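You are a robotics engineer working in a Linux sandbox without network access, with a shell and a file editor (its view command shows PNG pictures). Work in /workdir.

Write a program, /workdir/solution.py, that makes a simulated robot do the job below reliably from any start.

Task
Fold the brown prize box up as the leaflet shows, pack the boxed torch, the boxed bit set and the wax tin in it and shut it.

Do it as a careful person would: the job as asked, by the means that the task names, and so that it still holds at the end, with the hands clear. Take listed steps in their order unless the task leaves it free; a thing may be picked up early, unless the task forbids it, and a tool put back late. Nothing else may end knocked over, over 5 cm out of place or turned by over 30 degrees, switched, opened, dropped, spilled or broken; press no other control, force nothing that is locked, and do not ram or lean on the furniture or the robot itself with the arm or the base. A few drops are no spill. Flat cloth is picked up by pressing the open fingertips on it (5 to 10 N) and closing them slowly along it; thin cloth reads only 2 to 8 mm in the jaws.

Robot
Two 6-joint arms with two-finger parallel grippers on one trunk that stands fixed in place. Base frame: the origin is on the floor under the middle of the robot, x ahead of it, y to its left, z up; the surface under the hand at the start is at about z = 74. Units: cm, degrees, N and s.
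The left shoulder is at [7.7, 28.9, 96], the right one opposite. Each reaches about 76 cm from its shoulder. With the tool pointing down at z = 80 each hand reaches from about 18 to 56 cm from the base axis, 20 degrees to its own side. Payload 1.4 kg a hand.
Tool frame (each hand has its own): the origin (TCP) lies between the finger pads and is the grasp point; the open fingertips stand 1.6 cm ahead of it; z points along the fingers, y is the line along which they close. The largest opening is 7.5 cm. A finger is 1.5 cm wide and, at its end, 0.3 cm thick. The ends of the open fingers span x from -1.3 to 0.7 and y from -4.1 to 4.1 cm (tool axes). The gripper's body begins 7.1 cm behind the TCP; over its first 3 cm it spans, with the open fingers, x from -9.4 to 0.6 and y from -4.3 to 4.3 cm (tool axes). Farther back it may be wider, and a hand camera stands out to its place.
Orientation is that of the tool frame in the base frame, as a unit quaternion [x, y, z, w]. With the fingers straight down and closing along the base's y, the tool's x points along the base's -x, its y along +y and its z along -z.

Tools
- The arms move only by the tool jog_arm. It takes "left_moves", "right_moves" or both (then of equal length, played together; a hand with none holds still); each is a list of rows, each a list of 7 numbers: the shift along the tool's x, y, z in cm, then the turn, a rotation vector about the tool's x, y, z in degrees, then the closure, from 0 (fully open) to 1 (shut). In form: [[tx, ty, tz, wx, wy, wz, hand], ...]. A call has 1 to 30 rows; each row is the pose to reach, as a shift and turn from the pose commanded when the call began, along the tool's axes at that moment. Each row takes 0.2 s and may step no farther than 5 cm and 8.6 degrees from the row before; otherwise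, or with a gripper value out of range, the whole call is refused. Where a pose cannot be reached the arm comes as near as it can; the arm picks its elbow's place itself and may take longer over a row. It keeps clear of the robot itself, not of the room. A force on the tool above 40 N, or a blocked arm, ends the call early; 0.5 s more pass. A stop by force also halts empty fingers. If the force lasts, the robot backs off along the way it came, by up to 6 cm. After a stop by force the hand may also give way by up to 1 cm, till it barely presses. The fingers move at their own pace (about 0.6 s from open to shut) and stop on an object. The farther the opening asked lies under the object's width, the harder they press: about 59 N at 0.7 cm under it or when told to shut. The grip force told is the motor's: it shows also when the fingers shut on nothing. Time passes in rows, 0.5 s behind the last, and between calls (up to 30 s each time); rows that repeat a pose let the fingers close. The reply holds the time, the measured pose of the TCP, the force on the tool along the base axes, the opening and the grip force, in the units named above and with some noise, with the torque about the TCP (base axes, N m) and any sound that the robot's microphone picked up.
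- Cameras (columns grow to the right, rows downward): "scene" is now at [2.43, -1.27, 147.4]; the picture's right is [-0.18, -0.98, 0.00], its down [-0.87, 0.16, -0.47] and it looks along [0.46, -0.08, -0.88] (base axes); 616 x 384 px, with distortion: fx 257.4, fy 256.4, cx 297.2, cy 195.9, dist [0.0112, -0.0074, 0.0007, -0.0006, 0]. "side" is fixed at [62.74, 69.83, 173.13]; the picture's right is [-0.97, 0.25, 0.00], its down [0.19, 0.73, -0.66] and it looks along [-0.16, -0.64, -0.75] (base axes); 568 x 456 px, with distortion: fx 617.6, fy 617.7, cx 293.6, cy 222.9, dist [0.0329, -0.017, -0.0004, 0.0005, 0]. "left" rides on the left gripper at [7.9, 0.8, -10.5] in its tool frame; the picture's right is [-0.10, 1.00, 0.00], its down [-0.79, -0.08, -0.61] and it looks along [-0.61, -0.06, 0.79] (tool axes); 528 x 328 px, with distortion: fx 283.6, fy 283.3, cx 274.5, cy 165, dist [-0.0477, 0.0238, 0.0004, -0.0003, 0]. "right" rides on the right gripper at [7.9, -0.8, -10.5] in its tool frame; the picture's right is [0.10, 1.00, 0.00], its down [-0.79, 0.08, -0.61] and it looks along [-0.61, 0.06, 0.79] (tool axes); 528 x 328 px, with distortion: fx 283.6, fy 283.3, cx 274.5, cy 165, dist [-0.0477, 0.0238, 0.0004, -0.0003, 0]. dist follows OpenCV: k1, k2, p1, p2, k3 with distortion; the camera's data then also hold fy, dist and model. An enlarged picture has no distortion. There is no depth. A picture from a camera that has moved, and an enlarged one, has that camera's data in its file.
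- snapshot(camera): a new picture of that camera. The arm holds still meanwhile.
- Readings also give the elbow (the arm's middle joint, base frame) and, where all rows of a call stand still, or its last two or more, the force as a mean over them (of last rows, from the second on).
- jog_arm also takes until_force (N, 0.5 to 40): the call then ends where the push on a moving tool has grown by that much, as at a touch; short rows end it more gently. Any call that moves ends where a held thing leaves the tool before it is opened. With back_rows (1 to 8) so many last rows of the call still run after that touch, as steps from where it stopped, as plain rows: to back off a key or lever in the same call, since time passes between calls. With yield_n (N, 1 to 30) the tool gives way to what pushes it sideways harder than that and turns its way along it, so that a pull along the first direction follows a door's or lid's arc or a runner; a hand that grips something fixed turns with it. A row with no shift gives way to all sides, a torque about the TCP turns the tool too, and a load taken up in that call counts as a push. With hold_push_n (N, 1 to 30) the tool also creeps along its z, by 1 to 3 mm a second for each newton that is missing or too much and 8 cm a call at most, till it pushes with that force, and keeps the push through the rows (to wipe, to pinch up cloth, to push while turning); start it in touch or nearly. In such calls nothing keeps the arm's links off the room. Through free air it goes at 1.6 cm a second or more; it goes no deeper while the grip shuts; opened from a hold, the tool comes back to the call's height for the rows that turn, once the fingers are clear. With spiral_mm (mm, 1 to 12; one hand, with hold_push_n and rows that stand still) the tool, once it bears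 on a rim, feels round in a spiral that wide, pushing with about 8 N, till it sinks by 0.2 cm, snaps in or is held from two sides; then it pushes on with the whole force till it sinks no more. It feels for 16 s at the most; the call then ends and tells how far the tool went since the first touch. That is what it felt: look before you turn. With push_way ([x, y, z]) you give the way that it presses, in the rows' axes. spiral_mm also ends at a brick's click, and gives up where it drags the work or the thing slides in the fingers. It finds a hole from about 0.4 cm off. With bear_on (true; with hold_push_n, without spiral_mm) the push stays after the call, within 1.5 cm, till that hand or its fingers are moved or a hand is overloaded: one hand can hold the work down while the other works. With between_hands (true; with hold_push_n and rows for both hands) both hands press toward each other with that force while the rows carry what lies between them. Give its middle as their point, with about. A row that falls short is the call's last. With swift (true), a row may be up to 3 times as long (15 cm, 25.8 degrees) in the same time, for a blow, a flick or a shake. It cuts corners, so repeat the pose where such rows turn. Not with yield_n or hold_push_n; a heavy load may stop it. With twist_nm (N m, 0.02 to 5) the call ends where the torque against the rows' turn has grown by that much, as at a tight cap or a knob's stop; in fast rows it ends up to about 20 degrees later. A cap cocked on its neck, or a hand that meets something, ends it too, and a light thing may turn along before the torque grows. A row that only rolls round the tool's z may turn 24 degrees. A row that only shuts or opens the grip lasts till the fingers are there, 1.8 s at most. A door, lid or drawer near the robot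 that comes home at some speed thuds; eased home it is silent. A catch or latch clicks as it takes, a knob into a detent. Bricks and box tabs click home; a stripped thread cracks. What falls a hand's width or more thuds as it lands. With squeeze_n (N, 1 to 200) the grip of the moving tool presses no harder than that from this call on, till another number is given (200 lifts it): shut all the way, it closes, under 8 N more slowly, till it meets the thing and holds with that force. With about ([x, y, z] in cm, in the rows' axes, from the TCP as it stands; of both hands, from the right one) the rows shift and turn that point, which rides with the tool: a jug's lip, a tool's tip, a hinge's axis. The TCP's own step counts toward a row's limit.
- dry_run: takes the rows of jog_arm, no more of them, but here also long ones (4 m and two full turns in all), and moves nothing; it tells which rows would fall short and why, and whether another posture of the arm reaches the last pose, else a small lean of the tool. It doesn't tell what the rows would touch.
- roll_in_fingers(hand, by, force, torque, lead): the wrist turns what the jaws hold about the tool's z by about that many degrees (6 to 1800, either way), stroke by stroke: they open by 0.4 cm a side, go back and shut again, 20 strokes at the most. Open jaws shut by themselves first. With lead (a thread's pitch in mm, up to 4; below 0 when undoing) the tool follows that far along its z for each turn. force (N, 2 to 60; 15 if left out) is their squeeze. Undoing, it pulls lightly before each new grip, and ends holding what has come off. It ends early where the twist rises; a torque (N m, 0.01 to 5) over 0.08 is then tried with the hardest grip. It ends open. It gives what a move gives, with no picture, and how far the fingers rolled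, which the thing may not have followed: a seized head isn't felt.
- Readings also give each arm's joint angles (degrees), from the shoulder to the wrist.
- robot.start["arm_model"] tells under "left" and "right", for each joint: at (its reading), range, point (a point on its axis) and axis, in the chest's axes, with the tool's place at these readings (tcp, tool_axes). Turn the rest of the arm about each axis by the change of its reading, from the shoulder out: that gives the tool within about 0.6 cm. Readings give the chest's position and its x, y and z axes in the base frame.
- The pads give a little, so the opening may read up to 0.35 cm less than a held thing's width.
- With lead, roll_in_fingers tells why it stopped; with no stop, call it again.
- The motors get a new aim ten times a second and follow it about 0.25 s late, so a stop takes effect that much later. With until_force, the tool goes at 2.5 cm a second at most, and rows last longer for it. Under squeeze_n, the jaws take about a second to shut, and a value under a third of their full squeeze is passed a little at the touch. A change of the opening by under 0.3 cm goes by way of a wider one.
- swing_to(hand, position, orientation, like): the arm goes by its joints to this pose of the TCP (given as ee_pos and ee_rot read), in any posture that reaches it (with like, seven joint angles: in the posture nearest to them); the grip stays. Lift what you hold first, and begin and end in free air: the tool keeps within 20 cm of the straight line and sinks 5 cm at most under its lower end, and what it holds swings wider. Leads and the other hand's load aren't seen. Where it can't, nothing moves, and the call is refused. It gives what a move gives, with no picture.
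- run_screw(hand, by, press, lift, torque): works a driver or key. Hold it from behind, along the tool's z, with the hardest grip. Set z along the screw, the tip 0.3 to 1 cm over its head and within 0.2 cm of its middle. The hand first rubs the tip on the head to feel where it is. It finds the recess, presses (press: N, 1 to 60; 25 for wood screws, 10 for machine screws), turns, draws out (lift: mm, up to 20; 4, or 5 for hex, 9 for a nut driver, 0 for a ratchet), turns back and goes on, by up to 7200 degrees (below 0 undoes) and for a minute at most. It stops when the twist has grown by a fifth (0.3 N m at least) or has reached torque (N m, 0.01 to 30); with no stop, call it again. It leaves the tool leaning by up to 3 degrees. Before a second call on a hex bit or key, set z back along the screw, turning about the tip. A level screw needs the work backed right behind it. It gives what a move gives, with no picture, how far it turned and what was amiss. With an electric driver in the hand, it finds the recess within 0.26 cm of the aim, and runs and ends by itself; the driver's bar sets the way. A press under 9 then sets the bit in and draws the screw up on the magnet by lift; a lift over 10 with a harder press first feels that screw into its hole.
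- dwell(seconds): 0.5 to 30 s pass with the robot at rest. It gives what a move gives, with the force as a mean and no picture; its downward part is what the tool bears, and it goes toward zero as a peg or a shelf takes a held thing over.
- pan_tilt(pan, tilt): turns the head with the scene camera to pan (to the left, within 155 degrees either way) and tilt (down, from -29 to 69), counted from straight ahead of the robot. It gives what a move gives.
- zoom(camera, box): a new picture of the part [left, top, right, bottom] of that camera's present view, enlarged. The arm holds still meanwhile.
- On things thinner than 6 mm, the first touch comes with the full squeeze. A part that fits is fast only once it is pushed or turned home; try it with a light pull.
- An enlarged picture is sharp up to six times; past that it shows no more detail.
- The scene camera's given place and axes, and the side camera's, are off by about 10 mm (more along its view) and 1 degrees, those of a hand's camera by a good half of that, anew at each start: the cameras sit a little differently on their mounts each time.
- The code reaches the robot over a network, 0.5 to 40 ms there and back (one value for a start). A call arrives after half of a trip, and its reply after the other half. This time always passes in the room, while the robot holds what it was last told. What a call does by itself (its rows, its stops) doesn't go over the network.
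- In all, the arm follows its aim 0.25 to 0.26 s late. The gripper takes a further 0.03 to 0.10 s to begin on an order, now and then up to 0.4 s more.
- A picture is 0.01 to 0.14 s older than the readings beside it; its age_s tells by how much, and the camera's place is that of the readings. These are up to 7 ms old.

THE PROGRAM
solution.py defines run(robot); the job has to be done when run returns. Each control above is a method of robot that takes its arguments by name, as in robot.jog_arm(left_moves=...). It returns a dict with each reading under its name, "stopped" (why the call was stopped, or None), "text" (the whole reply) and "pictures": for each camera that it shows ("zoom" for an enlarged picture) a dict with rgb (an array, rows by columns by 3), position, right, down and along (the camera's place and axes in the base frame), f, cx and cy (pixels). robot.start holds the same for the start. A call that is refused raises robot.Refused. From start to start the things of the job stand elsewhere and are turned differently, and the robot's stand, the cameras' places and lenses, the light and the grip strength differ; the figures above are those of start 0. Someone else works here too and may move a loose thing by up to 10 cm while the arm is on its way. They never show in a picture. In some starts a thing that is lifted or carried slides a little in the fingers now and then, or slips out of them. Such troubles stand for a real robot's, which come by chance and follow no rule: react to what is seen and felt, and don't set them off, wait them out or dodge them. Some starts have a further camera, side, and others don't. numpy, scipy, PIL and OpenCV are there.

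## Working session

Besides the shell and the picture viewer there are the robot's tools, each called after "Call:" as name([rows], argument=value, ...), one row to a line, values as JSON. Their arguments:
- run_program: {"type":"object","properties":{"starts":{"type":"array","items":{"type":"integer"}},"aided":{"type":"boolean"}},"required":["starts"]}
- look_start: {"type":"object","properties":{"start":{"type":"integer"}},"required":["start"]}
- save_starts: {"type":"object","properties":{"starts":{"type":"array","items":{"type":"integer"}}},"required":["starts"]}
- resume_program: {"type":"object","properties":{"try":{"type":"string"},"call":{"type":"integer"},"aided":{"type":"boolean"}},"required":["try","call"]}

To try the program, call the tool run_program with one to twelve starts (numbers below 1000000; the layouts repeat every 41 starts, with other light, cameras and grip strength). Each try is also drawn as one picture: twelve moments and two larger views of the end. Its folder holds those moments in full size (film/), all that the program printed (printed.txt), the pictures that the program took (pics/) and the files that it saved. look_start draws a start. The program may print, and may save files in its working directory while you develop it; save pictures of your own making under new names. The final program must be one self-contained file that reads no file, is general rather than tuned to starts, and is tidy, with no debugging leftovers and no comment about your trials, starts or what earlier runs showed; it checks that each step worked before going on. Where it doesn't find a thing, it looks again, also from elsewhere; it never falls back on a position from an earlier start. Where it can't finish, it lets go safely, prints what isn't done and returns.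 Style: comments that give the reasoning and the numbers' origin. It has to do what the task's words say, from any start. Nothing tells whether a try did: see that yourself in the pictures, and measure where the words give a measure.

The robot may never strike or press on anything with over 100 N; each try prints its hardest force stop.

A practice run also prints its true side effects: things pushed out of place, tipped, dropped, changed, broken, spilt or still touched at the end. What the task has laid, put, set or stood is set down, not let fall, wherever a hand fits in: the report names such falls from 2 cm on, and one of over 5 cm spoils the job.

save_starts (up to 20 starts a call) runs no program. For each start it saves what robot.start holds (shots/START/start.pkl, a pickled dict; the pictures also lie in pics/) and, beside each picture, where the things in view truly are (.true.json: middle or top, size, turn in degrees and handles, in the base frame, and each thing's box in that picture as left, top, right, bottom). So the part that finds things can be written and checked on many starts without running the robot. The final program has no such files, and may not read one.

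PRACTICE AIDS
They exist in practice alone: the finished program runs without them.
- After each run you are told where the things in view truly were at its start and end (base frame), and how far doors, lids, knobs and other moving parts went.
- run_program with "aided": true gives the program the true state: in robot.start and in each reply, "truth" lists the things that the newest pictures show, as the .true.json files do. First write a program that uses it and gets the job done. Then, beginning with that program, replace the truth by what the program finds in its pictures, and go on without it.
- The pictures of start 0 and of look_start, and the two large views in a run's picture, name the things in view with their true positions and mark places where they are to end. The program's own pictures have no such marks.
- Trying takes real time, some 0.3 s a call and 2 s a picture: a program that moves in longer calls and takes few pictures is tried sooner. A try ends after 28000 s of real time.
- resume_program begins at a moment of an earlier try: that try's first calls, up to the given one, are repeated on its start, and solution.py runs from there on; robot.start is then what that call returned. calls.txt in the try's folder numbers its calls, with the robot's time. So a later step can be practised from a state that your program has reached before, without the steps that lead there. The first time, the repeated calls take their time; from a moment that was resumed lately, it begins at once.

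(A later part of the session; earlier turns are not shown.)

View /workdir/runs/086_start13/film.png

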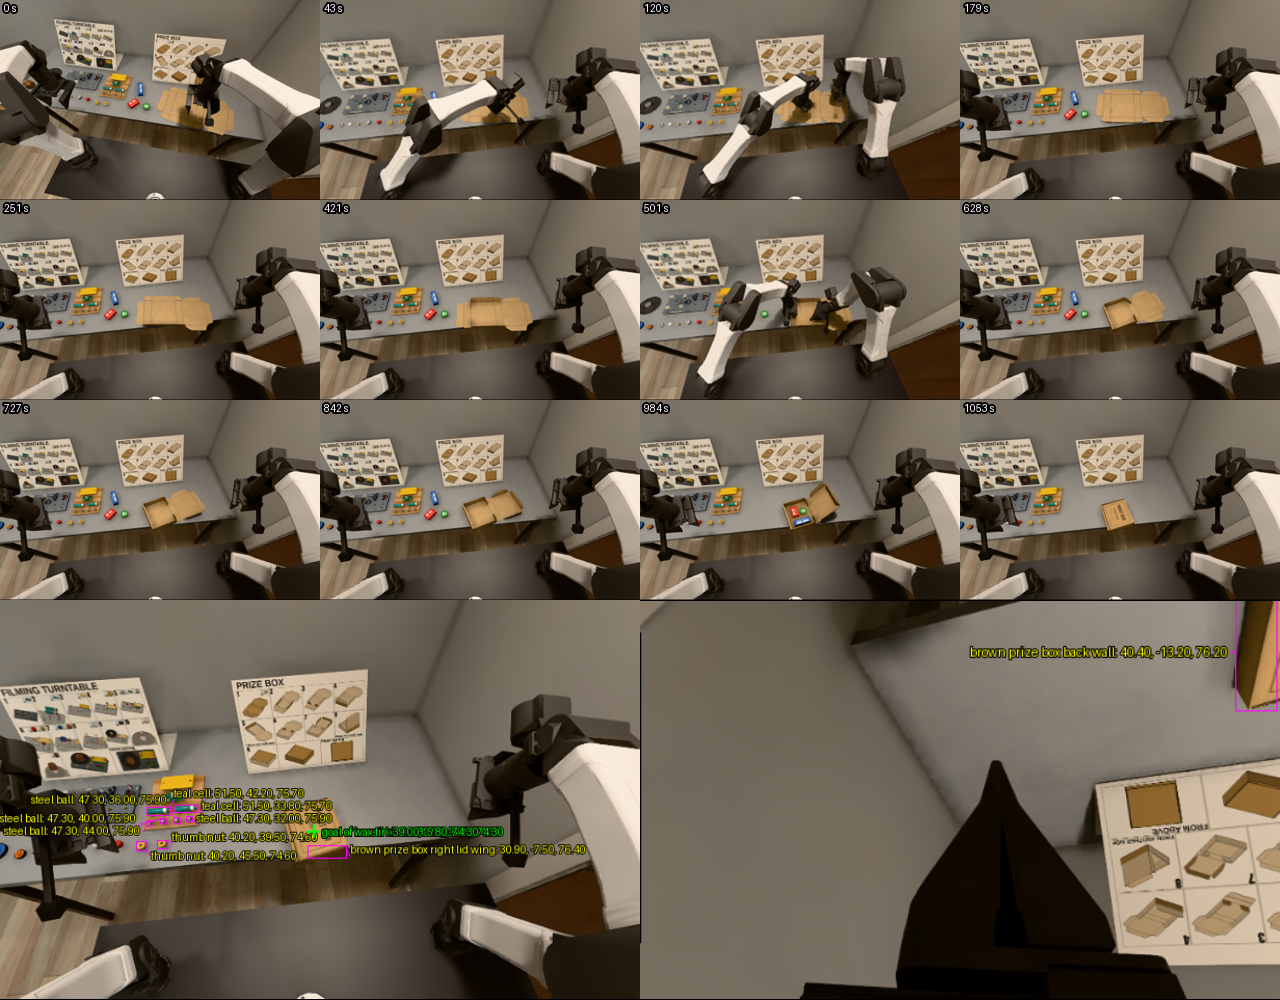

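```bash
cd /workdir && cat src/80_pack.py src/65_survey.py src/35_track.py
```

```text
# ------------------------------------------------------------------ packing

ZONE_GRID = np.array([(x, y, 1.0) for x in np.linspace(-5.6, 5.6, 17) for y in np.linspace(-5, 3.6, 14)])
CARRY = 5.8             # clears the walls, which are 4.4 cm high


def item_grip(item, turn, tilt, rock):
    """The fingertips' pose in an item's frame: astride its middle, 0.6 cm above its underside."""
    R = RZ(turn) @ RX(rock) @ tool(0, tilt)
    x, y, _ = R @ V(0.4, 0, 0.8)          # from the middle of the pads' contact to the tips
    return lifted(Pose((x, y, 0.6 - item.size[2] / 2 + item.size[1] / 2 * abs(sin(rock))), R))


class Packer(Folder):
    def places_for(self, item):
        """Poses on the box's floor that leave room for the items still outside."""
        others = [thing for thing in self.items if thing is not item]
        inside = [thing.at(self.card.pose.inv() @ thing.pose) for thing in others if thing.packed]
        waiting = [min(thing.radius, thing.size[0] / 2) + 0.2 for thing in others if not thing.packed]
        free = np.min([zone_gap(ZONE_GRID)] + [thing.distance(ZONE_GRID) for thing in inside], 0)
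        places = []
        for spot, yaw in product(ZONE_GRID[free > item.size[1] / 2], range(0, 360, 15)):
            laid = item.at(Pose((*spot[:2], CARD + item.size[2] / 2), RZ(yaw)))
            if zone_gap(laid.pose @ item.rim).min() < 0 or any(
                    min(thing.distance(laid.pose @ item.rim).min(), laid.distance(thing.pose @ thing.rim).min()) < 0.9
                    for thing in inside):
                continue
            spots = [ZONE_GRID[np.minimum(free, laid.distance(ZONE_GRID) - 0.5) > radius] for radius in waiting]
            if all(map(len, spots)) and (len(spots) < 2 or cdist(*spots).max() > sum(waiting)):
                places.append(self.card.pose @ laid.pose)
        if not places:
            raise Trouble("there is no room in the box for the " + item.name)
        return places

    def nearer_places(self, item):
        """Free poses on the table at which an item that lies far out is easier to take."""
        foot, places = self.arms["left"].foot, []
        reach = min(np.linalg.norm((item.pose.p - foot)[:2]) - 6, 50)
        for x, y, yaw in product(range(28, 56, 3), range(-12, 30, 3), range(0, 360, 20)):
            place = on_table(x, y, yaw).shifted(V(0, 0, item.size[2] / 2))
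            room = np.c_[place @ item.rim, np.full(len(item.rim), 3.0)]
            if 30 < np.linalg.norm((place.p - foot)[:2]) < reach and min(
                    self.room_gap(room), self.gaps(room, self.card, [item.name]).min(),
                    (self.table_edge.inv() @ room[:, :3])[:, 0].min() - 3) > 0:
                places.append(place)
        return places

    def carry_stroke(self, item, places):
        wide, picks = item.size[1] + 2.2, []
        for hand, turn, tilt, rock in product(HANDS, range(0, 360, 30 if item.round else 180),
                                              (0, -15, 15, -30, 30, 37, 44), (0, -12, 12, -24, 24)):
            if item.size[1] * abs(sin(rock)) > item.size[2] - 0.9:      # the higher finger would miss its side
                continue
            down = stop(item.pose @ item_grip(item, turn, tilt, rock), wide)
            picks.append(Stroke(hand, [up(down, CARRY), down], [self.card] * 2, abs(tilt) / 100 + abs(rock) / 40, (turn, tilt)))
        for pick in allowed(picks, [item.name]):
            self.rate(pick)
        picks = sorted((pick for pick in picks if pick.joints), key=lambda pick: -pick.score)
        chance, strokes = np.random.default_rng(0), []
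        for pick in islice(cycle(picks[:24]), 1200 if places else 0):
            place, rock = places[chance.integers(len(places))], chance.choice((0, 0, -10, 10))
            first = stop(item.pose @ item_grip(item, *pick.detail, 0), 0)
            last = stop(place @ item_grip(item, *pick.detail, rock), item.size[1] + 0.8)
            # The hand turns the way round that its roll joint allows.
            change = np.subtract(*(self.arms[pick.hand].joints_for(end[0]) for end in (last, first)))
            turn = change[0] - change[5] + wrap(place.yaw - item.pose.yaw - change[0] + change[5])
            # The way goes toward the robot first, so that the item clears the leaflet's end.
            way = [up(stop(Pose(first[0].p + V(2 - share, share, 1) * share * (last[0].p - first[0].p),
                                RZ(share * turn) @ first[0].R), item.size[1]), CARRY) for share in (0.25, 0.5, 0.75)]
            strokes.append(Stroke(pick.hand, [*pick.stops, *way, up(last, CARRY), last], [self.card] * 7,
                                  pick.cost + abs(rock) / 40, first))
        return self.best_alone(allowed(strokes, [item.name, "floor"]))

    def pack_stroke(self, item):
        try:
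            stroke = self.carry_stroke(item, self.places_for(item))
        except NoRoom:          # the slanting grip that reaches far out doesn't fit into the box
            stroke = self.carry_stroke(item, self.nearer_places(item))
        hand, arm = stroke.hand, self.arms[stroke.hand]
        above, down, *way, over, last = stroke.stops
        self.approach({hand: above})
        seen = search_item(self.hand_view(hand), item, self.card, item.pose.p)
        if self.wary and not (seen and item.distance(seen @ item.rim).max() < 1.2):
            raise Moved("the %s has been moved" % item.name)
        down = down[0].shifted(np.clip((seen or item.pose).p - item.pose.p, -0.8, 0.8))
        self.go(hand, down, down, speed=8)
        self.go(hand, *[stop(down, 0)] * 4, squeeze_n=30)
        self.note_grip(item, seen, arm)
        if arm.opening < 1.5:
            raise Trouble("the fingers missed the " + item.name)
        self.go(hand, up(stroke.detail, CARRY), *[place[0] for place in way], over[0], speed=14, carrying=True)
        self.peek(cam=hand)
        self.go(hand, last[0].shifted(V(0, 0, -0.2)), speed=6)
        arm.asked_opening = arm.opening
        self.go(hand, last, last, last, over, squeeze_n=200)


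# ------------------------------------------------------------------ looking

LOOK_MARGIN = 4


class Moved(Trouble):
    """Something no longer lies where it was seen."""


class Ready(Exception):
    """Ends the rehearsal of a step: a way to do it has been found."""


class Survey(Planner):
    """Finds the things, calibrates the head camera and both arms on the flat blank, and keeps watch."""

    def __init__(self, robot):
        super().__init__(robot)
        self.pan = robot.start["head pan, tilt"][0]
        self.last_look, self.wary, self.rehearsing = None, True, False

    def face(self, pan):
        self.robot.pan_tilt(pan=float(pan), tilt=58)
        return self.head_view()

    def seek(self, what, search, *views):
        """Try `search` on these pictures, then with the head turned aside, then on the hands' pictures."""
        def pictures():
            yield from views
            yield from [self.face(self.pan + turn) for turn in (50, 25, -25, -50, 0)][::-1]
            yield from map(self.hand_view, HANDS)

        for view in pictures():
            if pose := search(view):
                return pose
        raise Trouble("the %s was not found" % what)

    def find_box(self, cards, turns, reach):
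        def search(view):
            score, pose = max((search_box(view, card, turns, reach) for card in cards), key=lambda pair: pair[0])
            return pose if score > 0.5 else None
        return self.seek("box", search, self.face(self.pan))

    def find_items(self, *views):
        for item in self.items:
            near = (item.pose or self.card.pose).p
            item.pose = self.seek(item.name, lambda view: search_item(view, item, self.card, near), *views)
            rim = item.pose @ item.rim
            item.packed = zone_gap(self.card.pose.inv() @ rim).min() > -0.8
            self.clutter = max(self.clutter, rim[:, 1].max() + 3.5)

    def survey(self):
        self.run({hand: self.through(hand, [arm.parked], FULL_OPENING) for hand, arm in self.arms.items()})
        blank = self.find_box([Card(on_table(40, 0, 0))], range(-180, 180, 4), 80)
        self.pan = atan2(*blank.p[1::-1]) / 2
        self.face(self.pan)
        view = self.head_view(Card(blank).corners, 6)
        fix = view.locate(blank, (2, 2), (24, 12, 6, 3, 3))[0] @ view.pose.inv()
        # All is measured against the blank from here on. The search gave its turn only roughly.
        untwist = Pose(blank.p, RZ(-fix.yaw)) @ Pose(-blank.p)
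        self.card, self.head_fix = Card(untwist @ blank), untwist @ fix
        wide = self.head_view()
        self.leaflet = search_leaflet(wide, self.card.pose)
        self.table_edge = search_table_edge(wide, self.card.pose, self.leaflet)
        # Toward the right, only the room round the parked arm and the blank is known to be free.
        self.wall, self.clutter = min(-47, self.card.corners[:, 1].min() - 5), self.card.corners[:, 1].max()
        self.items = [item.at(None) for item in ITEMS]
        self.find_items(wide)
        for arm in self.arms.values():
            self.calibrate(arm)

    def calibration_tour(self, arm, count):
        """Postures over the blank that show it well and differ as much as possible."""
        lens, blank, options = self.lenses[arm.name], self.card.pose, []
        for a in self.chance.uniform(-1, 1, (4000, 6)):
            place = blank @ (V(0, -3, 13) + a[:3] * V(12, 20, 5))
            bearing = atan2(*(arm.foot - place)[1::-1])
            q = arm.joints_for(Pose(place, RZ(bearing) @ RX(40 * a[3]) @ tool(110 * a[4], 20 + 35 * a[5])))
            if joint_margin(q) < 8 or q[2] < 45:          # how far the arm may stretch is not known yet
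                continue
            uv = lens.project(blank @ BLANK_POINTS, arm.true_camera(q, arm.errors))
            seen = lens.holds(uv, 25) & (uv[:, 1] < 0.62 * lens.rgb.shape[0])        # the fingers fill the rest
            if min((abs(BLANK_NORMALS[seen, :2]) > 0.7).sum(0)) < 30:
                continue
            balls = arm_balls(arm, q, FULL_OPENING)
            if min(self.room_gap(balls), cart_gap(arm, q, FULL_OPENING) + 4, (balls[:, 2] - balls[:, 3]).min() - TABLE) > 5.5:
                options.append(q)
        if len(options) < count:
            raise Trouble("the blank is out of the %s hand's reach" % arm.name)
        options = np.array(options)
        scaled = options / options.std(0)
        chosen = [np.linalg.norm(scaled - scaled.mean(0), axis=1).argmin()]
        while len(chosen) < count:
            chosen.append(cdist(scaled, scaled[chosen]).min(1).argmax())
        tour = [chosen.pop(0)]
        while chosen:
            tour.append(min(chosen, key=lambda k: abs(options[k] - options[tour[-1]]).max()))
            chosen.remove(tour[-1])
        return options[tour]

    def calibrate(self, arm):
        """Find the errors in the arm's readings from its camera's pictures of the blank."""
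        def misfits(errors, shots):
            return [view.misfit(edges, arm.true_camera(q, errors)) for view, q, edges in shots]

        def fit(shots):
            arm.errors = ARM_SPREAD * robust_fit(lambda x: np.concatenate(misfits(x * ARM_SPREAD, shots)) / 6,
                                                 arm.errors / ARM_SPREAD, 3)[0]

        for _ in range(3):
            arm.errors, before, shots = 0 * ARM_SPREAD, self.card, []
            for q in self.calibration_tour(arm, 12):
                path = self.route(arm.name, stop(arm.tip_at(q), FULL_OPENING), self.arms[other(arm.name)].q)
                self.play({arm.name: path + path[-1:] * 5})         # pictures lag the readings, so the arm must be at rest
                view = self.hand_view(arm.name)
                _, edges = view.locate(before.pose, (1.5, 4), (40, 30, 20, 12, 6, 3, 3))
                if len(edges[0]) > 50:
                    shots.append((view, arm.link_angles, edges))
                    fit(shots)
            self.note_cal(arm, shots, misfits(arm.errors, shots))
            shots = [shot for shot, off in zip(shots, misfits(arm.errors, shots)) if np.sqrt(np.mean(off ** 2)) < 3]
            self.observe(before)
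            if len(shots) >= 8 and (before.pose.gap(self.card.pose) < V(0.4, 1.2)).all():
                return fit(shots)
        raise Trouble("the %s arm could not be calibrated" % arm.name)

    def match_box(self, guesses):
        """Fit the box to an enlarged picture and tell whether it fits well."""
        points = np.vstack([guess.corners for guess in guesses])
        match = BoxMatch(self.head_view(points, LOOK_MARGIN), guesses[0].pose.p, self.table_edge)
        self.card, self.last_look = match.best(guesses), (points, match)
        self.note_fit(match.misfit(self.card))
        return match.misfit(self.card) < 12 and match.view.holds(match.view.project(self.card.corners)).all()

    def observe(self, *guesses):
        """Take the hands away and see how the box is folded and where everything lies."""
        self.rest(*HANDS)
        if not self.match_box(guesses):
            pose = self.find_box(guesses, range(-60, 61, 4), 22)        # farther off, a wooden board would pass for the shut box
            self.match_box([Card(pose, guess.angles) for guess in guesses])
        if self.card.angles["front wall"] > 78:         # it stands upright only when rolled, which hides the rest
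            self.card = self.card.bent(ROLLED)
        if self.card.lid_turn < 80:
            self.find_items(self.last_look[1].view, self.head_view())

    def approach(self, places):
        """Bring hands to the start of a stroke, and make sure that nobody has moved the box meanwhile."""
        if self.rehearsing:
            raise Ready
        self.travel(places)
        if self.wary:
            points, before = self.last_look
            view = self.head_view(points, LOOK_MARGIN)
            # Card on what was bare table tells. The hands' shadows are brownish too, but much fainter.
            card = (view.card_evidence() > 0.7) & (view.brown > 0.38 * before.view.smooth[..., 0])
            gained = broad_area(card & (before.brown < -0.7), 0.4, view.scale(self.card.pose.p))
            self.note_gain(gained)
            if gained > 2:
                raise Moved("the box has been moved")


# ------------------------------------------------------------------ matching models to pictures

# The edges that are cut across the flutes, where the corrugation shows: panel and corner numbers.
FLUTED = {name: [k for k, step in enumerate(np.diff(panel.flat @ panel.corners, axis=0)) if abs(step[1]) > 1.9]
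          for name, panel in PANELS.items() if name.startswith(tuple(SIDES))}
SLABS = {name: np.vstack([panel.corners + V(0, 0, face * CARD / 2) for face in (-1, 1)]) for name, panel in PANELS.items()}


def silhouettes(project, card):
    """Each panel's corners, projected."""
    bodies = [card.frame[name] @ corners for name, corners in SLABS.items()]
    return dict(zip(SLABS, np.split(project(np.vstack(bodies)), np.cumsum([len(body) for body in bodies]))))


def disc(width):
    return cv2.getStructuringElement(cv2.MORPH_ELLIPSE, (int(width) | 1,) * 2)


def broad_area(mask, width, scale):
    """The area of those parts of a mask that are at least this wide (all in cm)."""
    return cv2.morphologyEx(mask.astype(np.uint8), cv2.MORPH_OPEN, disc(width * scale)).sum() / scale ** 2


def filled(shape, bodies):
    """A mask of the convex hulls of these sets of pixels."""
    mask = np.zeros(shape, np.uint8)
    for uv in bodies:
        cv2.fillConvexPoly(mask, cv2.convexHull(np.round(16 * np.clip(uv, -5000, 5000)).astype(np.int32)), 1, shift=4)
    return mask


def evolve(score, x, spread, rounds=14):
    """Maximise a rough function: draw guesses round x, and draw the next ones like the best of those."""
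    chance, shape, count = np.random.default_rng(0), np.diag(np.square(spread)), 12 + 3 * len(x)
    for _ in range(rounds):
        guesses = chance.multivariate_normal(x, shape, count)
        best = guesses[np.argsort([-score(guess) for guess in guesses])[:count // 4]]
        shape, x = 0.35 * shape + 0.5 * (best - x).T @ (best - x) / len(best), best.mean(0)
    return x


class BoxMatch:
    """Tells how well a state of the box explains a picture: its silhouette should cover what is
    brown and nothing grey, and its raised edges should lie where corrugation shows."""

    def __init__(self, view, place, table_edge):
        self.view, self.scale = view, view.scale(place)
        self.brown = view.card_evidence()
        beyond = view.project(table_edge @ V((0.3, -50, 0), (0.3, 50, 0), (-25, 50, 0), (-25, -50, 0)))
        self.brown[filled(self.brown.shape, [beyond]) > 0] = 0           # the room's floor is as brown as the card
        light = np.log(view.smooth[..., 0] + 25)
        speckle = np.sqrt(np.maximum(cv2.cornerMinEigenVal(light, 5), 0))       # straight edges don't count
        grain = np.median(speckle[::4, ::4])
        self.flutes = np.clip((speckle - 2 * grain) / 0.12, 0, 1) * (cv2.blur(self.brown, (5, 5)) > 0)

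    def misfit(self, card):
        """The area of bare table inside this state's silhouette, and of card just outside it.
        Where packed things may show, any colour will do."""
        mask = filled(self.brown.shape, silhouettes(self.view.project, card).values())
        wrong = np.where(mask, -self.brown, self.brown * cv2.dilate(mask, disc(3 * self.scale))) > 0.5
        contents = filled(mask.shape, [self.view.project(card.pose @ V(*product(*zip(*ZONE), (0, 3))))])
        return broad_area(wrong & (contents == 0), 0.7, self.scale)

    def score(self, card):
        """In square centimetres of picture explained."""
        bodies = silhouettes(self.view.project, card)
        mask, lines = filled(self.brown.shape, bodies.values()), np.zeros(self.brown.shape, np.uint8)
        for name, starts in FLUTED.items():
            middle = np.round(16 * bodies[name].reshape(2, -1, 2).mean(0)).astype(np.int32)
            cv2.polylines(lines, [middle[k:k + 2] for k in starts], False, 1, shift=4)
        return (np.vdot(self.brown, mask) / self.scale + 0.6 * np.vdot(self.flutes, lines)) / self.scale

    def best(self, guesses):
        """The state that fits best, sought from each of these guesses. It is likelier that a crease
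        lies between the angles guessed for it than elsewhere; that matters for a flap whose
        silhouette is the same whether it leans to or from the camera."""
        names = list(PANELS)[1:]
        angles = V(*[[guess.angles[name] for name in names] for guess in guesses])
        low, high = angles.min(0), angles.max(0)
        loose = [name for name, span in zip(names, high - low) if span > 3]

        def score(card):
            folds = V(*[card.angles[name] for name in names])
            return self.score(card) - np.minimum(0.2 * abs(folds - np.clip(folds, low, high)), 8).sum()

        def scan(card, name, angles):
            return max((card.bent({name: angle}) for angle in [card.angles[name], *angles]), key=score)

        def polish(card, free, spread, rounds):
            def state(x):
                return Card(on_table(*x[:3]), {**card.angles, **dict(zip(free, abs(x[3:])))})
            start = V(*card.pose.p[:2], card.pose.yaw, *[card.angles[name] for name in free])
            return state(evolve(lambda x: score(state(x)), start, spread * V(1, 1, 3, *[12] * len(free)), rounds))

        def rough(card):
            card = polish(card, loose, 1.0, 7)
            for name in loose:
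                card = scan(card, name, range(0, 101, 6))
            return polish(card, loose, 0.4, 6)

        card = polish(max(map(rough, guesses), key=score), loose, 0.25, 10 + len(loose))
        for name in names:
            card = scan(card, name, [*range(0, 101, 10), *abs(card.angles[name] + V(-6, -3, 3, 6))])
        return polish(card, (), 0.06, 4)


MAP_CELL = 0.5
MAP_X, MAP_Y = np.arange(-5, 95, MAP_CELL), np.arange(-90, 70, MAP_CELL)


def search_box(view, card, turns, reach):
    """How well the box, folded as it is, matches within `reach` of its place (1 at best), and its rough
    pose there: its silhouette, with a margin of bare table, is slid and turned over a map of what is brown."""
    def onto_map(points):
        rays = points - view.pose.p
        return (points + rays * (TABLE - points[:, 2:]) / rays[:, 2:] - card.pose.p)[:, :2] / MAP_CELL + half

    cells = np.stack([*np.meshgrid(MAP_X, MAP_Y), np.full((len(MAP_Y), len(MAP_X)), TABLE)], -1)
    uv, near = view.project(cells), np.linalg.norm(cells - card.pose.p, axis=2) < reach
    evidence, half, best = sample(view.card_evidence(), uv) * view.holds(uv, 0), 70, (-1, None)
    for turn in turns:
        turned = Card(card.pose @ Pose(R=RZ(turn)), card.angles)
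        shape = filled((2 * half + 1,) * 2, silhouettes(onto_map, turned).values())
        margin = cv2.dilate(shape, disc(9)) - shape
        match = cv2.filter2D(evidence, -1, 0.6 * shape / shape.sum() - 0.4 * margin / margin.sum())
        _, score, _, (column, row) = cv2.minMaxLoc(match * near)
        if score > best[0]:
            best = score, on_table(MAP_X[column], MAP_Y[row], turned.pose.yaw)
    return best


def search_item(view, item, card, near):
    """The item's pose, or None: its shape is fitted to each patch of its colour, and of
    those that fit well the one nearest to the place `near` is taken."""
    hue, vivid, light = np.moveaxis(cv2.cvtColor(view.smooth, cv2.COLOR_RGB2HSV), -1, 0)
    coloured = ((abs(wrap(hue - item.hue)) < 22) & (vivid > 0.35) & (light > 18)).astype(np.uint8)
    patches, _ = cv2.findContours(cv2.morphologyEx(coloured, cv2.MORPH_CLOSE, disc(0.6 * view.scale(near))),
                                  cv2.RETR_EXTERNAL, cv2.CHAIN_APPROX_SIMPLE)
    walls = filled(coloured.shape, [body for name, body in silhouettes(view.project, card).items() if card.angles[name] > 30])
    body = np.vstack([item.rim + V(0, 0, item.size[2] / 2 - down) for down in (0, item.painted)])
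    found = []
    for hull in (cv2.convexHull(patch)[:, 0] for patch in patches if cv2.contourArea(patch) > 30):
        centre, sides, yaw = cv2.minAreaRect(view.ground(hull, TABLE + item.size[2])[:, :2].astype(np.float32))
        if not 0.3 < np.prod(sides) / item.size[:2].prod() < 2.5:
            continue
        level = item.size[2] / 2 + CARD * (card.distance(V((*centre, TABLE)), ["floor"])[0] < CARD)
        low = np.maximum(hull.min(0) - np.ptp(hull, axis=0).max(), 0)
        window = tuple(map(slice, low[::-1], (hull.max(0) + np.ptp(hull, axis=0).max())[::-1]))
        seen = filled(coloured.shape, [hull])[window]
        bare = ((seen | walls[window]) == 0) & (light[window] > 25)     # behind a wall or in the dark it may go on

        def overlap(x):
            shape = filled(seen.shape, [view.project(on_table(*x) @ (body + V(0, 0, level))) - low])
            return np.count_nonzero(shape & seen) / np.count_nonzero(seen | shape & bare)

        x = evolve(overlap, V(*centre, yaw + 90 * (sides[0] < sides[1])), (0.7, 0.7, 12), 10)
        if overlap(x) > 0.6:
            found.append((overlap(x) - np.linalg.norm(x[:2] - near[:2]) / 100, on_table(*x).shifted(V(0, 0, level))))
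    return max(found, key=lambda pair: pair[0])[1] if found else None


def steps_across(view, frame, offsets, along):
    """How much brighter the table's level is just beyond each line x = offset of a frame than
    just before it, at these places along the line and in each colour. Thin dark lines don't count."""
    def brightest(reach):
        points = V(*product(offsets, along, [0]))[:, None] + np.outer(reach, V(1, 0, 0))
        return np.log(sample(view.smooth, view.project(frame @ points)).max(1) + 20)
    return (brightest((0.4, 0.8, 1.2)) - brightest((-0.4, -1.0, -1.6))).reshape(len(offsets), len(along), 3)


def search_leaflet(view, blank):
    """A frame at the left end of the foot of the white leaflet that stands behind the blank; x points into it."""
    offsets, along, best = np.arange(13, 32, 0.4), np.arange(-20, 45), (-1, None)
    for turn in range(-40, 41, 2):
        frame = blank @ Pose((0, -6, 0), RZ(turn))
        scores = np.percentile(steps_across(view, frame, offsets, along[5:36:2]).min(2), 30, axis=1)
        if scores.max() > best[0]:
            best = scores.max(), frame @ Pose((offsets[scores.argmax()], 0, 0))
    step, foot = best
    shows = steps_across(view, foot, (-0.8, 0, 0.8), along).min(2).max(0) > step / 2
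    return foot @ Pose((0, along[np.cumsum(shows - 0.5).argmax()] + 1, 0))


def search_table_edge(view, blank, leaflet):
    """A frame on the table's front edge, with x toward the blank: the nearest long line at which the
    blue-grey top begins."""
    offsets, along = np.arange(-5, -35, -0.4), np.arange(-30, 56, 2)
    frames = [on_table(*blank.p[:2], leaflet.yaw + turn) for turn in range(-10, 11)]
    scores = V(*[np.clip(steps_across(view, frame, offsets, along)[..., 2], -0.25, 0.25).mean(1) for frame in frames])
    turn, offset = np.unravel_index((scores * 0.97 ** -offsets).argmax(), scores.shape)
    return frames[turn] @ Pose((offsets[offset], 0, 0))
```

```bash
cd /workdir && cat src/60_plan.py; head -c 1500 runs/085_start9/log.txt
```

```text
# ------------------------------------------------------------------ choosing how to reach

HOLD_FORCE = V(0, 0, -16)         # a crease resists with 3 to 5 N; this pins the box against that
TABLE_FRICTION = 0.7
SINK = 0.35             # a pressing hand aims this much too low, so that it has landed before it pushes
FLOOR_SPOTS = np.array([(x, y, CARD) for x in (-4.5, 0, 4.5) for y in (-4, 3)])


def finger_edges(opening):
    """Points on the outer edges of both fingers, about the fingertips."""
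    back = np.arange(0, 7.7, 0.1)
    thick = opening / 2 + np.interp(back, (0, 3, 7.7), (0.15, 0.75, 2.4))
    return np.vstack([np.c_[x, side * thick, -back] for x in (0.55 + 0 * back, -0.55 - back) for side in (-1, 1)])


def lifted(pose):
    """A pose raised so that the lower corner of the fingertips comes where their middle was."""
    return pose.shifted(V(0, 0, 0.55 * abs(pose.R[2, 0])))


def up(place, height):
    return stop(place[0].shifted(V(0, 0, height)), place[1])


def landing(place):
    """Stops that bring the fingers down on a place softly."""
    return [up(place, height) for height in (1.4, 0.7, 0.3, 0, 0)]


def apart(a, b):
    """The least distance between two sets of balls."""
    return (cdist(a[:, :3], b[:, :3]) - a[:, 3:] - b[:, 3]).min()


def cart_gap(arm, q, opening):
    """How far a posture is from being refused for nearing the robot's cart (fitted to dry runs).
    The robot judges this without the calibration."""
    x, _, z, radius = arm_balls(arm, q, opening, 0 * arm.errors).T
    return (np.hypot(np.maximum(x - 15.4, 0), np.maximum(z - 83.6, 0)) - radius).min() - 2


def elbow_room(gap):
    """The score for arms that come this near each other."""
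    return np.where(gap > ARM_GAP, (gap - ARM_GAP) / 3, -np.inf)


class NoRoom(Trouble):
    """The arms can't do a step where the box now lies."""


class Stroke:
    """One way for a hand to do something: its stops, the box's state at each, and a rating.
    The other hand is at work beside it for the first `shared` stops."""

    def __init__(self, hand, stops, cards, cost=0.0, detail=None, shared=None):
        self.hand, self.stops, self.cards, self.cost, self.detail = hand, stops, cards, cost, detail
        self.shared = shared or len(stops)
        self.score, self.balls, self.joints, self.touched = 1 - cost, None, [], ()

    def add_cost(self, extra):
        self.cost, self.score = self.cost + extra, self.score - extra


def allowed(strokes, touched):
    """Let the fingers touch these things in these strokes."""
    for stroke in strokes:
        stroke.touched = touched
    return strokes


class Planner(Rig):
    """Chooses strokes that the arms can do, and ways to them."""

    def __init__(self, robot):
        super().__init__(robot)
        self.items, self._card = [], None
        self.leaflet, self.table_edge, self.wall, self.clutter = None, None, None, None
        self.chance = np.random.default_rng(0)
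        self.variety = 0.0          # chance costs make a further try at a step differ from the last
        self.demand = 0             # rather than do with a lower score than this, the box is moved

    @property
    def card(self):
        """The state that the box is taken to be in. What is packed goes along with it."""
        return self._card

    @card.setter
    def card(self, card):
        for item in self.items:
            if item.packed:
                item.pose = card.pose @ self._card.pose.inv() @ item.pose
        self._card = card

    def room_gap(self, balls):
        """The least distance of these balls to the robot's mounting plate, to the leaflet, which leans
        back by about 25 degrees, to the right-hand limit, and to low things left of the items."""
        (x, y, z), local = balls[:, :3].T, self.leaflet.inv() @ balls[:, :3]
        plate = np.hypot(np.maximum(x - 11.5, 0), np.maximum(z - 97, 0))
        leaflet = np.maximum(0.4 * local[:, 2] - local[:, 0], local[:, 1])
        clutter = np.maximum(self.clutter - y, z - TABLE - 4)
        return (np.min([plate, leaflet, y - self.wall, clutter], 0) - balls[:, 3]).min()

    def vary(self, strokes):
        for stroke, extra in zip(strokes, self.chance.uniform(0, self.variety, len(strokes))):
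            stroke.add_cost(extra)

    def gaps(self, balls, card, touched=()):
        """From each ball to the nearest panel or item, other than those named."""
        gaps = card.distance(balls[:, :3], [name for name in PANELS if name not in touched])
        for item in self.items:
            if item.name not in touched:
                gaps = np.minimum(gaps, item.distance(balls[:, :3]))
        return gaps - balls[:, 3]

    def rate(self, stroke):
        """Score a stroke: 1 less its cost if it has room everywhere. Only the fingers may come
        near the things that it names as touched."""
        arm, count = self.arms[stroke.hand], len(stroke.stops)
        stroke.score, joints, score, swept = -np.inf, [], 1.0, []
        for pose, _, push in stroke.stops:
            q = arm.joints_for(pose)
            score = min(score, (min(arm.margin(q), arm.margin(q + arm.strain(q, push))) - 2) / 6)
            if score < 0:
                return
            joints.append(q)
        wrist, widest = np.array(joints)[:, 3:], max(place[1] for place in stroke.stops)
        for k in np.unique(np.r_[1, stroke.shared - 1, np.linspace(0, count - 1, 7).astype(int),
                                 wrist.argmin(0), wrist.argmax(0)]):
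            q, card, (_, opening, push) = joints[k], stroke.cards[k], stroke.stops[k]
            balls, strained = arm_balls(arm, q, opening), q + arm.strain(q, push)
            body = balls[FINGER_BALLS:]
            score = min(score, self.gaps(balls, card, stroke.touched).min() / 0.6, self.gaps(body, card).min() / 1.2,
                        (body[:, 2] - body[:, 3] - TABLE - 2).min() / 1.2, self.room_gap(balls) / 1.5,
                        cart_gap(arm, strained, widest) / 0.5)
            if score < 0:
                return
            if k < stroke.shared:
                swept.append(balls)
                stroke.joints.append(strained)
        stroke.score, stroke.balls = score - stroke.cost, np.unique(np.vstack(swept), axis=0)

    def attitudes(self, hand, place):
        """Hand axes worth trying at a place, each with a small cost for leaning."""
        arm = self.arms[hand]
        bearing = atan2(*(arm.foot - place)[1::-1])
        leans = [(0, 0), *product((18, 36, 50), (-80, -40, 0, 40, 80))]
        for (lean, toward), facing in product(leans, range(-100, 101, 25)):
            R = RZ(bearing) @ tool(facing, lean, toward)
            if arm.margin(arm.joints_for(Pose(place, R))) > 4:
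                yield R, lean / 300

    def holds(self, hand, cards, spots, force=HOLD_FORCE):
        """Ways to press shut fingers on one of these spots while the box goes through these states."""
        strokes = []
        for spot in spots:
            places = [card.pose @ spot - V(0, 0, SINK) for card in cards]
            if (self.table_edge.inv() @ V(*places))[:, 0].min() < 1.5:
                continue
            drag = TABLE_FRICTION * unit(places[-1] - places[0])
            for R, cost in self.attitudes(hand, places[0] + V(0, 0, 6)):
                stops = [stop(lifted(Pose(place, R)), 0, force - force[2] * drag * (k > 0))
                         for k, place in enumerate(places)]
                strokes.append(Stroke(hand, [up(stops[0], 6), *stops, up(stops[-1], 6)],
                                      [cards[0], *cards, cards[0]], cost))
        touched = [name for name in PANELS if cards[0].distance(cards[0].pose @ spots, [name]).min() < 0.6]
        return allowed(strokes, touched)

    def refused(self, *strokes):
        """Those of these strokes, done one after the other, that the robot's own collision check would stop."""
        aims, rows = {stroke.hand: self.arms[stroke.hand].aim for stroke in strokes}, []
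        for stroke in strokes:
            for q in [*np.linspace(aims[stroke.hand], stroke.joints[0], 4)[1:-1], *stroke.joints[:13]]:
                aims[stroke.hand] = q
                rows.append(dict(aims))
        stopped = self.dry_run(rows)
        return [stroke for stroke in strokes if stroke.hand in stopped]

    def best_alone(self, strokes):
        """The stroke with the best score. Rating only lowers a score, so few need to be rated."""
        self.vary(strokes)
        while strokes and (stroke := max(strokes, key=lambda stroke: stroke.score)).score > self.demand:
            if stroke.balls is None:
                self.rate(stroke)
            elif self.refused(stroke):
                stroke.score = -np.inf
            else:
                self.noted((stroke.score, stroke))
                return stroke
        raise NoRoom("no hand can get there")

    def best_pair(self, strokes, holds):
        """The stroke and hold with the best score that have room beside each other."""
        self.vary(strokes + holds)
        standing = np.array([arm_balls(arm := self.arms[hold.hand], arm.joints_for(hold.stops[1][0]), 0) for hold in holds])
        hands = np.array([hold.hand for hold in holds])
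        room = np.full((len(strokes), len(holds)), np.inf)
        while room.size:
            scores = np.minimum(np.add.outer(*([way.score for way in ways] for ways in (strokes, holds))) - 1, room)
            row, column = np.unravel_index(scores.argmax(), scores.shape)
            stroke, hold = strokes[row], holds[column]
            if scores.max() <= self.demand:
                break
            if stroke.balls is None:
                self.rate(stroke)
            elif room[row, column] == np.inf:
                mates = standing[hands != stroke.hand, FINGER_BALLS - 3:]
                gaps = cdist(mates[..., :3].reshape(-1, 3), stroke.balls[:, :3]) - stroke.balls[:, 3]
                room[row] = -np.inf
                room[row, hands != stroke.hand] = elbow_room((gaps.min(1).reshape(mates.shape[:2]) - mates[..., 3]).min(1))
            elif hold.balls is None:
                self.rate(hold)
            elif (exact := elbow_room(apart(stroke.balls, hold.balls))) < scores.max():
                room[row, column] = exact
            elif refused := self.refused(hold, stroke):
                refused[0].score = -np.inf
            else:
                self.noted((scores.max(), stroke, hold))
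                return stroke, hold
        raise NoRoom("the hands have no room to work together")

    def pin(self, *holds):
        self.run({hold.hand: self.line(hold.hand, [*landing(hold.stops[1]), hold.stops[1]], 8) for hold in holds})

    def unpin(self, *holds):
        self.run({hold.hand: self.line(hold.hand, [up(hold.stops[-2], 0), hold.stops[-1]]) for hold in holds})

    def route(self, hand, place, mate_joints):
        """A path through free air to a stop, round whatever is in the way."""
        arm = self.arms[hand]
        opening = max(place[1], arm.asked_opening)
        mate = arm_balls(self.arms[other(hand)], mate_joints, FULL_OPENING)

        def room(q):
            balls = arm_balls(arm, q, opening)
            return min(self.gaps(balls, self.card).min(), (balls[:, 2] - balls[:, 3]).min() - TABLE - 4,
                       self.room_gap(balls), cart_gap(arm, q, opening) + 1, apart(balls, mate) - ARM_GAP + 1,
                       joint_margin(q))

        start, end = arm.aim, arm.joints_for(place[0])
        needed = min(2.0, room(start) - 0.3, room(end) - 0.3)
        chance, vias = np.random.default_rng(0), []
        for attempt in range(300):
            path = self.through(hand, vias + [end], place[1])
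            if all(room(q) > needed - attempt / 150 for q, *_ in path):
                return path
            shares = sorted(chance.uniform(0, 1, 1 + attempt % 2))
            pull = chance.uniform(0.1, min(1, 0.3 + attempt / 20), 6)
            vias = [(1 - pull) * (start + share * (end - start)) + pull * arm.parked for share in shares]
        raise Trouble("there is no free way for the %s hand" % hand)

    def travel(self, places):
        """Bring hands to their stops, together if they keep clear of each other that way."""
        joints, paths = {hand: arm.q for hand, arm in self.arms.items()}, {}
        for hand, place in places.items():
            paths[hand] = self.route(hand, place, joints[other(hand)])
            joints[hand] = paths[hand][-1][0]
        if len(paths) == 2 and all(apart(*(arm_balls(self.arms[hand], *aims[hand][:2]) for hand in HANDS)) > ARM_GAP + 1
                                   for aims in in_step(paths)):
            return self.run(paths)
        for hand, path in paths.items():
            self.run({hand: path})

    def rest(self, *hands):
        """Park these hands. If they are stopped on the way, they go on from where they have got to."""
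        for _ in range(4):
            for arm in map(self.arms.get, hands):
                arm.trim = np.zeros(6)
                arm.lost |= abs(arm.q - arm.aim).max() > 2.5        # more than friction accounts for
                self.realign(arm.name)
            away = {hand: stop(arm.tip_at(arm.parked), arm.asked_opening) for hand, arm in self.arms.items()
                    if hand in hands and abs(arm.aim - arm.parked).max() > 3}
            if not away:
                return
            with suppress(Trouble):
                self.travel(away)
        raise Trouble("the hands could not be taken away")
cal left 114/3.4 147/0.6 98/3.0 112/0.8 153/0.5 101/0.5 176/0.8 176/0.4 111/0.3 109/0.4 136/0.3 108/0.5 [ 0.2 -0.1  1.1  0.8 -0.5  1.8  1.6 -0.7  0. ]
fit133 fit77 
   => [40 63s] (32.5,-35.7,-48.6) bw=60 l=3 nbe=90 fW=20 T (32.5,-35.7,-48.6) bw=-0 l=0 nbe=0 fW=0 [10.7 35.3] [ 5.1 25.2] [-12.1  24.7]
cal right 126/0.4 74/0.4 104/0.4 76/0.3 93/0.4 83/0.3 91/0.4 81/0.6 134/0.3 101/0.4 156/0.5 82/0.5 [ 0.3  0.1  1.4  3.1 -0.2  1.5  2.8 -0.4 -0.4]
fit76 fit79 
   => [71 116s] (32.5,-35.7,-48.7) fW=23 T (32.5,-35.7,-48.6) bw=-0 l=0 nbe=0 fW=0 [10.5 35.4] [ 5.1 25.3] [-12.3  24.5]
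room [ 57.88 -33.39  74.  ] -50.789262088006126 [ 19.3 -22.4  74. ] -44.789262088006126 -64.99907409817442 -4.324662680276797
<0.81 r[-9  0]z[-1  0]> #72 move to (41.0,-13.0,4.0)  TROUBLE NoRoom the hands have no room to work together
[73]  (31.5,-35.4,-48.7) bw=-0 l=0 nbe=0 fW=0
fit78 fit78 
   => [78 121s] (32.5,-35.7,-48.7) fW=29 T (32.5,-35.7,-48.6) bw=-0 l=0 nbe=0 fW=0 [10.6 35.3] [ 5.  25.3] [-12.2  24.8]
#78 lift near side  <0.81 r[-9  2]z[-1  0]> gain12.4 TROUBLE Moved the box has been moved
[82]  r[-9.3  1.7  5.8]e[ 0.1 -0.3  0. ]o7.5 (31.5,-35.4,-48.7) bw=-0 l=0 nbe=0 fW=0
fit76 fit75 
   => [90 132s] (32.4,-35.6,-48.6) ns=6 T (32.5,-35.7,-48.6) bw=-0 l=0 ns=0 nbe=0 fW=0 [10.9 35.4] [ 5.2 25.3] [-12.1  24.5]
<0.81 r[-9  0]z[-1  0]> #91 move to (41.0,-14.5,0.0)  TROUBLE NoRoom the hands have no room to work together
[92]  (31.5,-35.4,-48.7) bw=-0 l=0 ns=0 nbe=0 fW=0
fit75 fit75 
   => [97 137s] (
```

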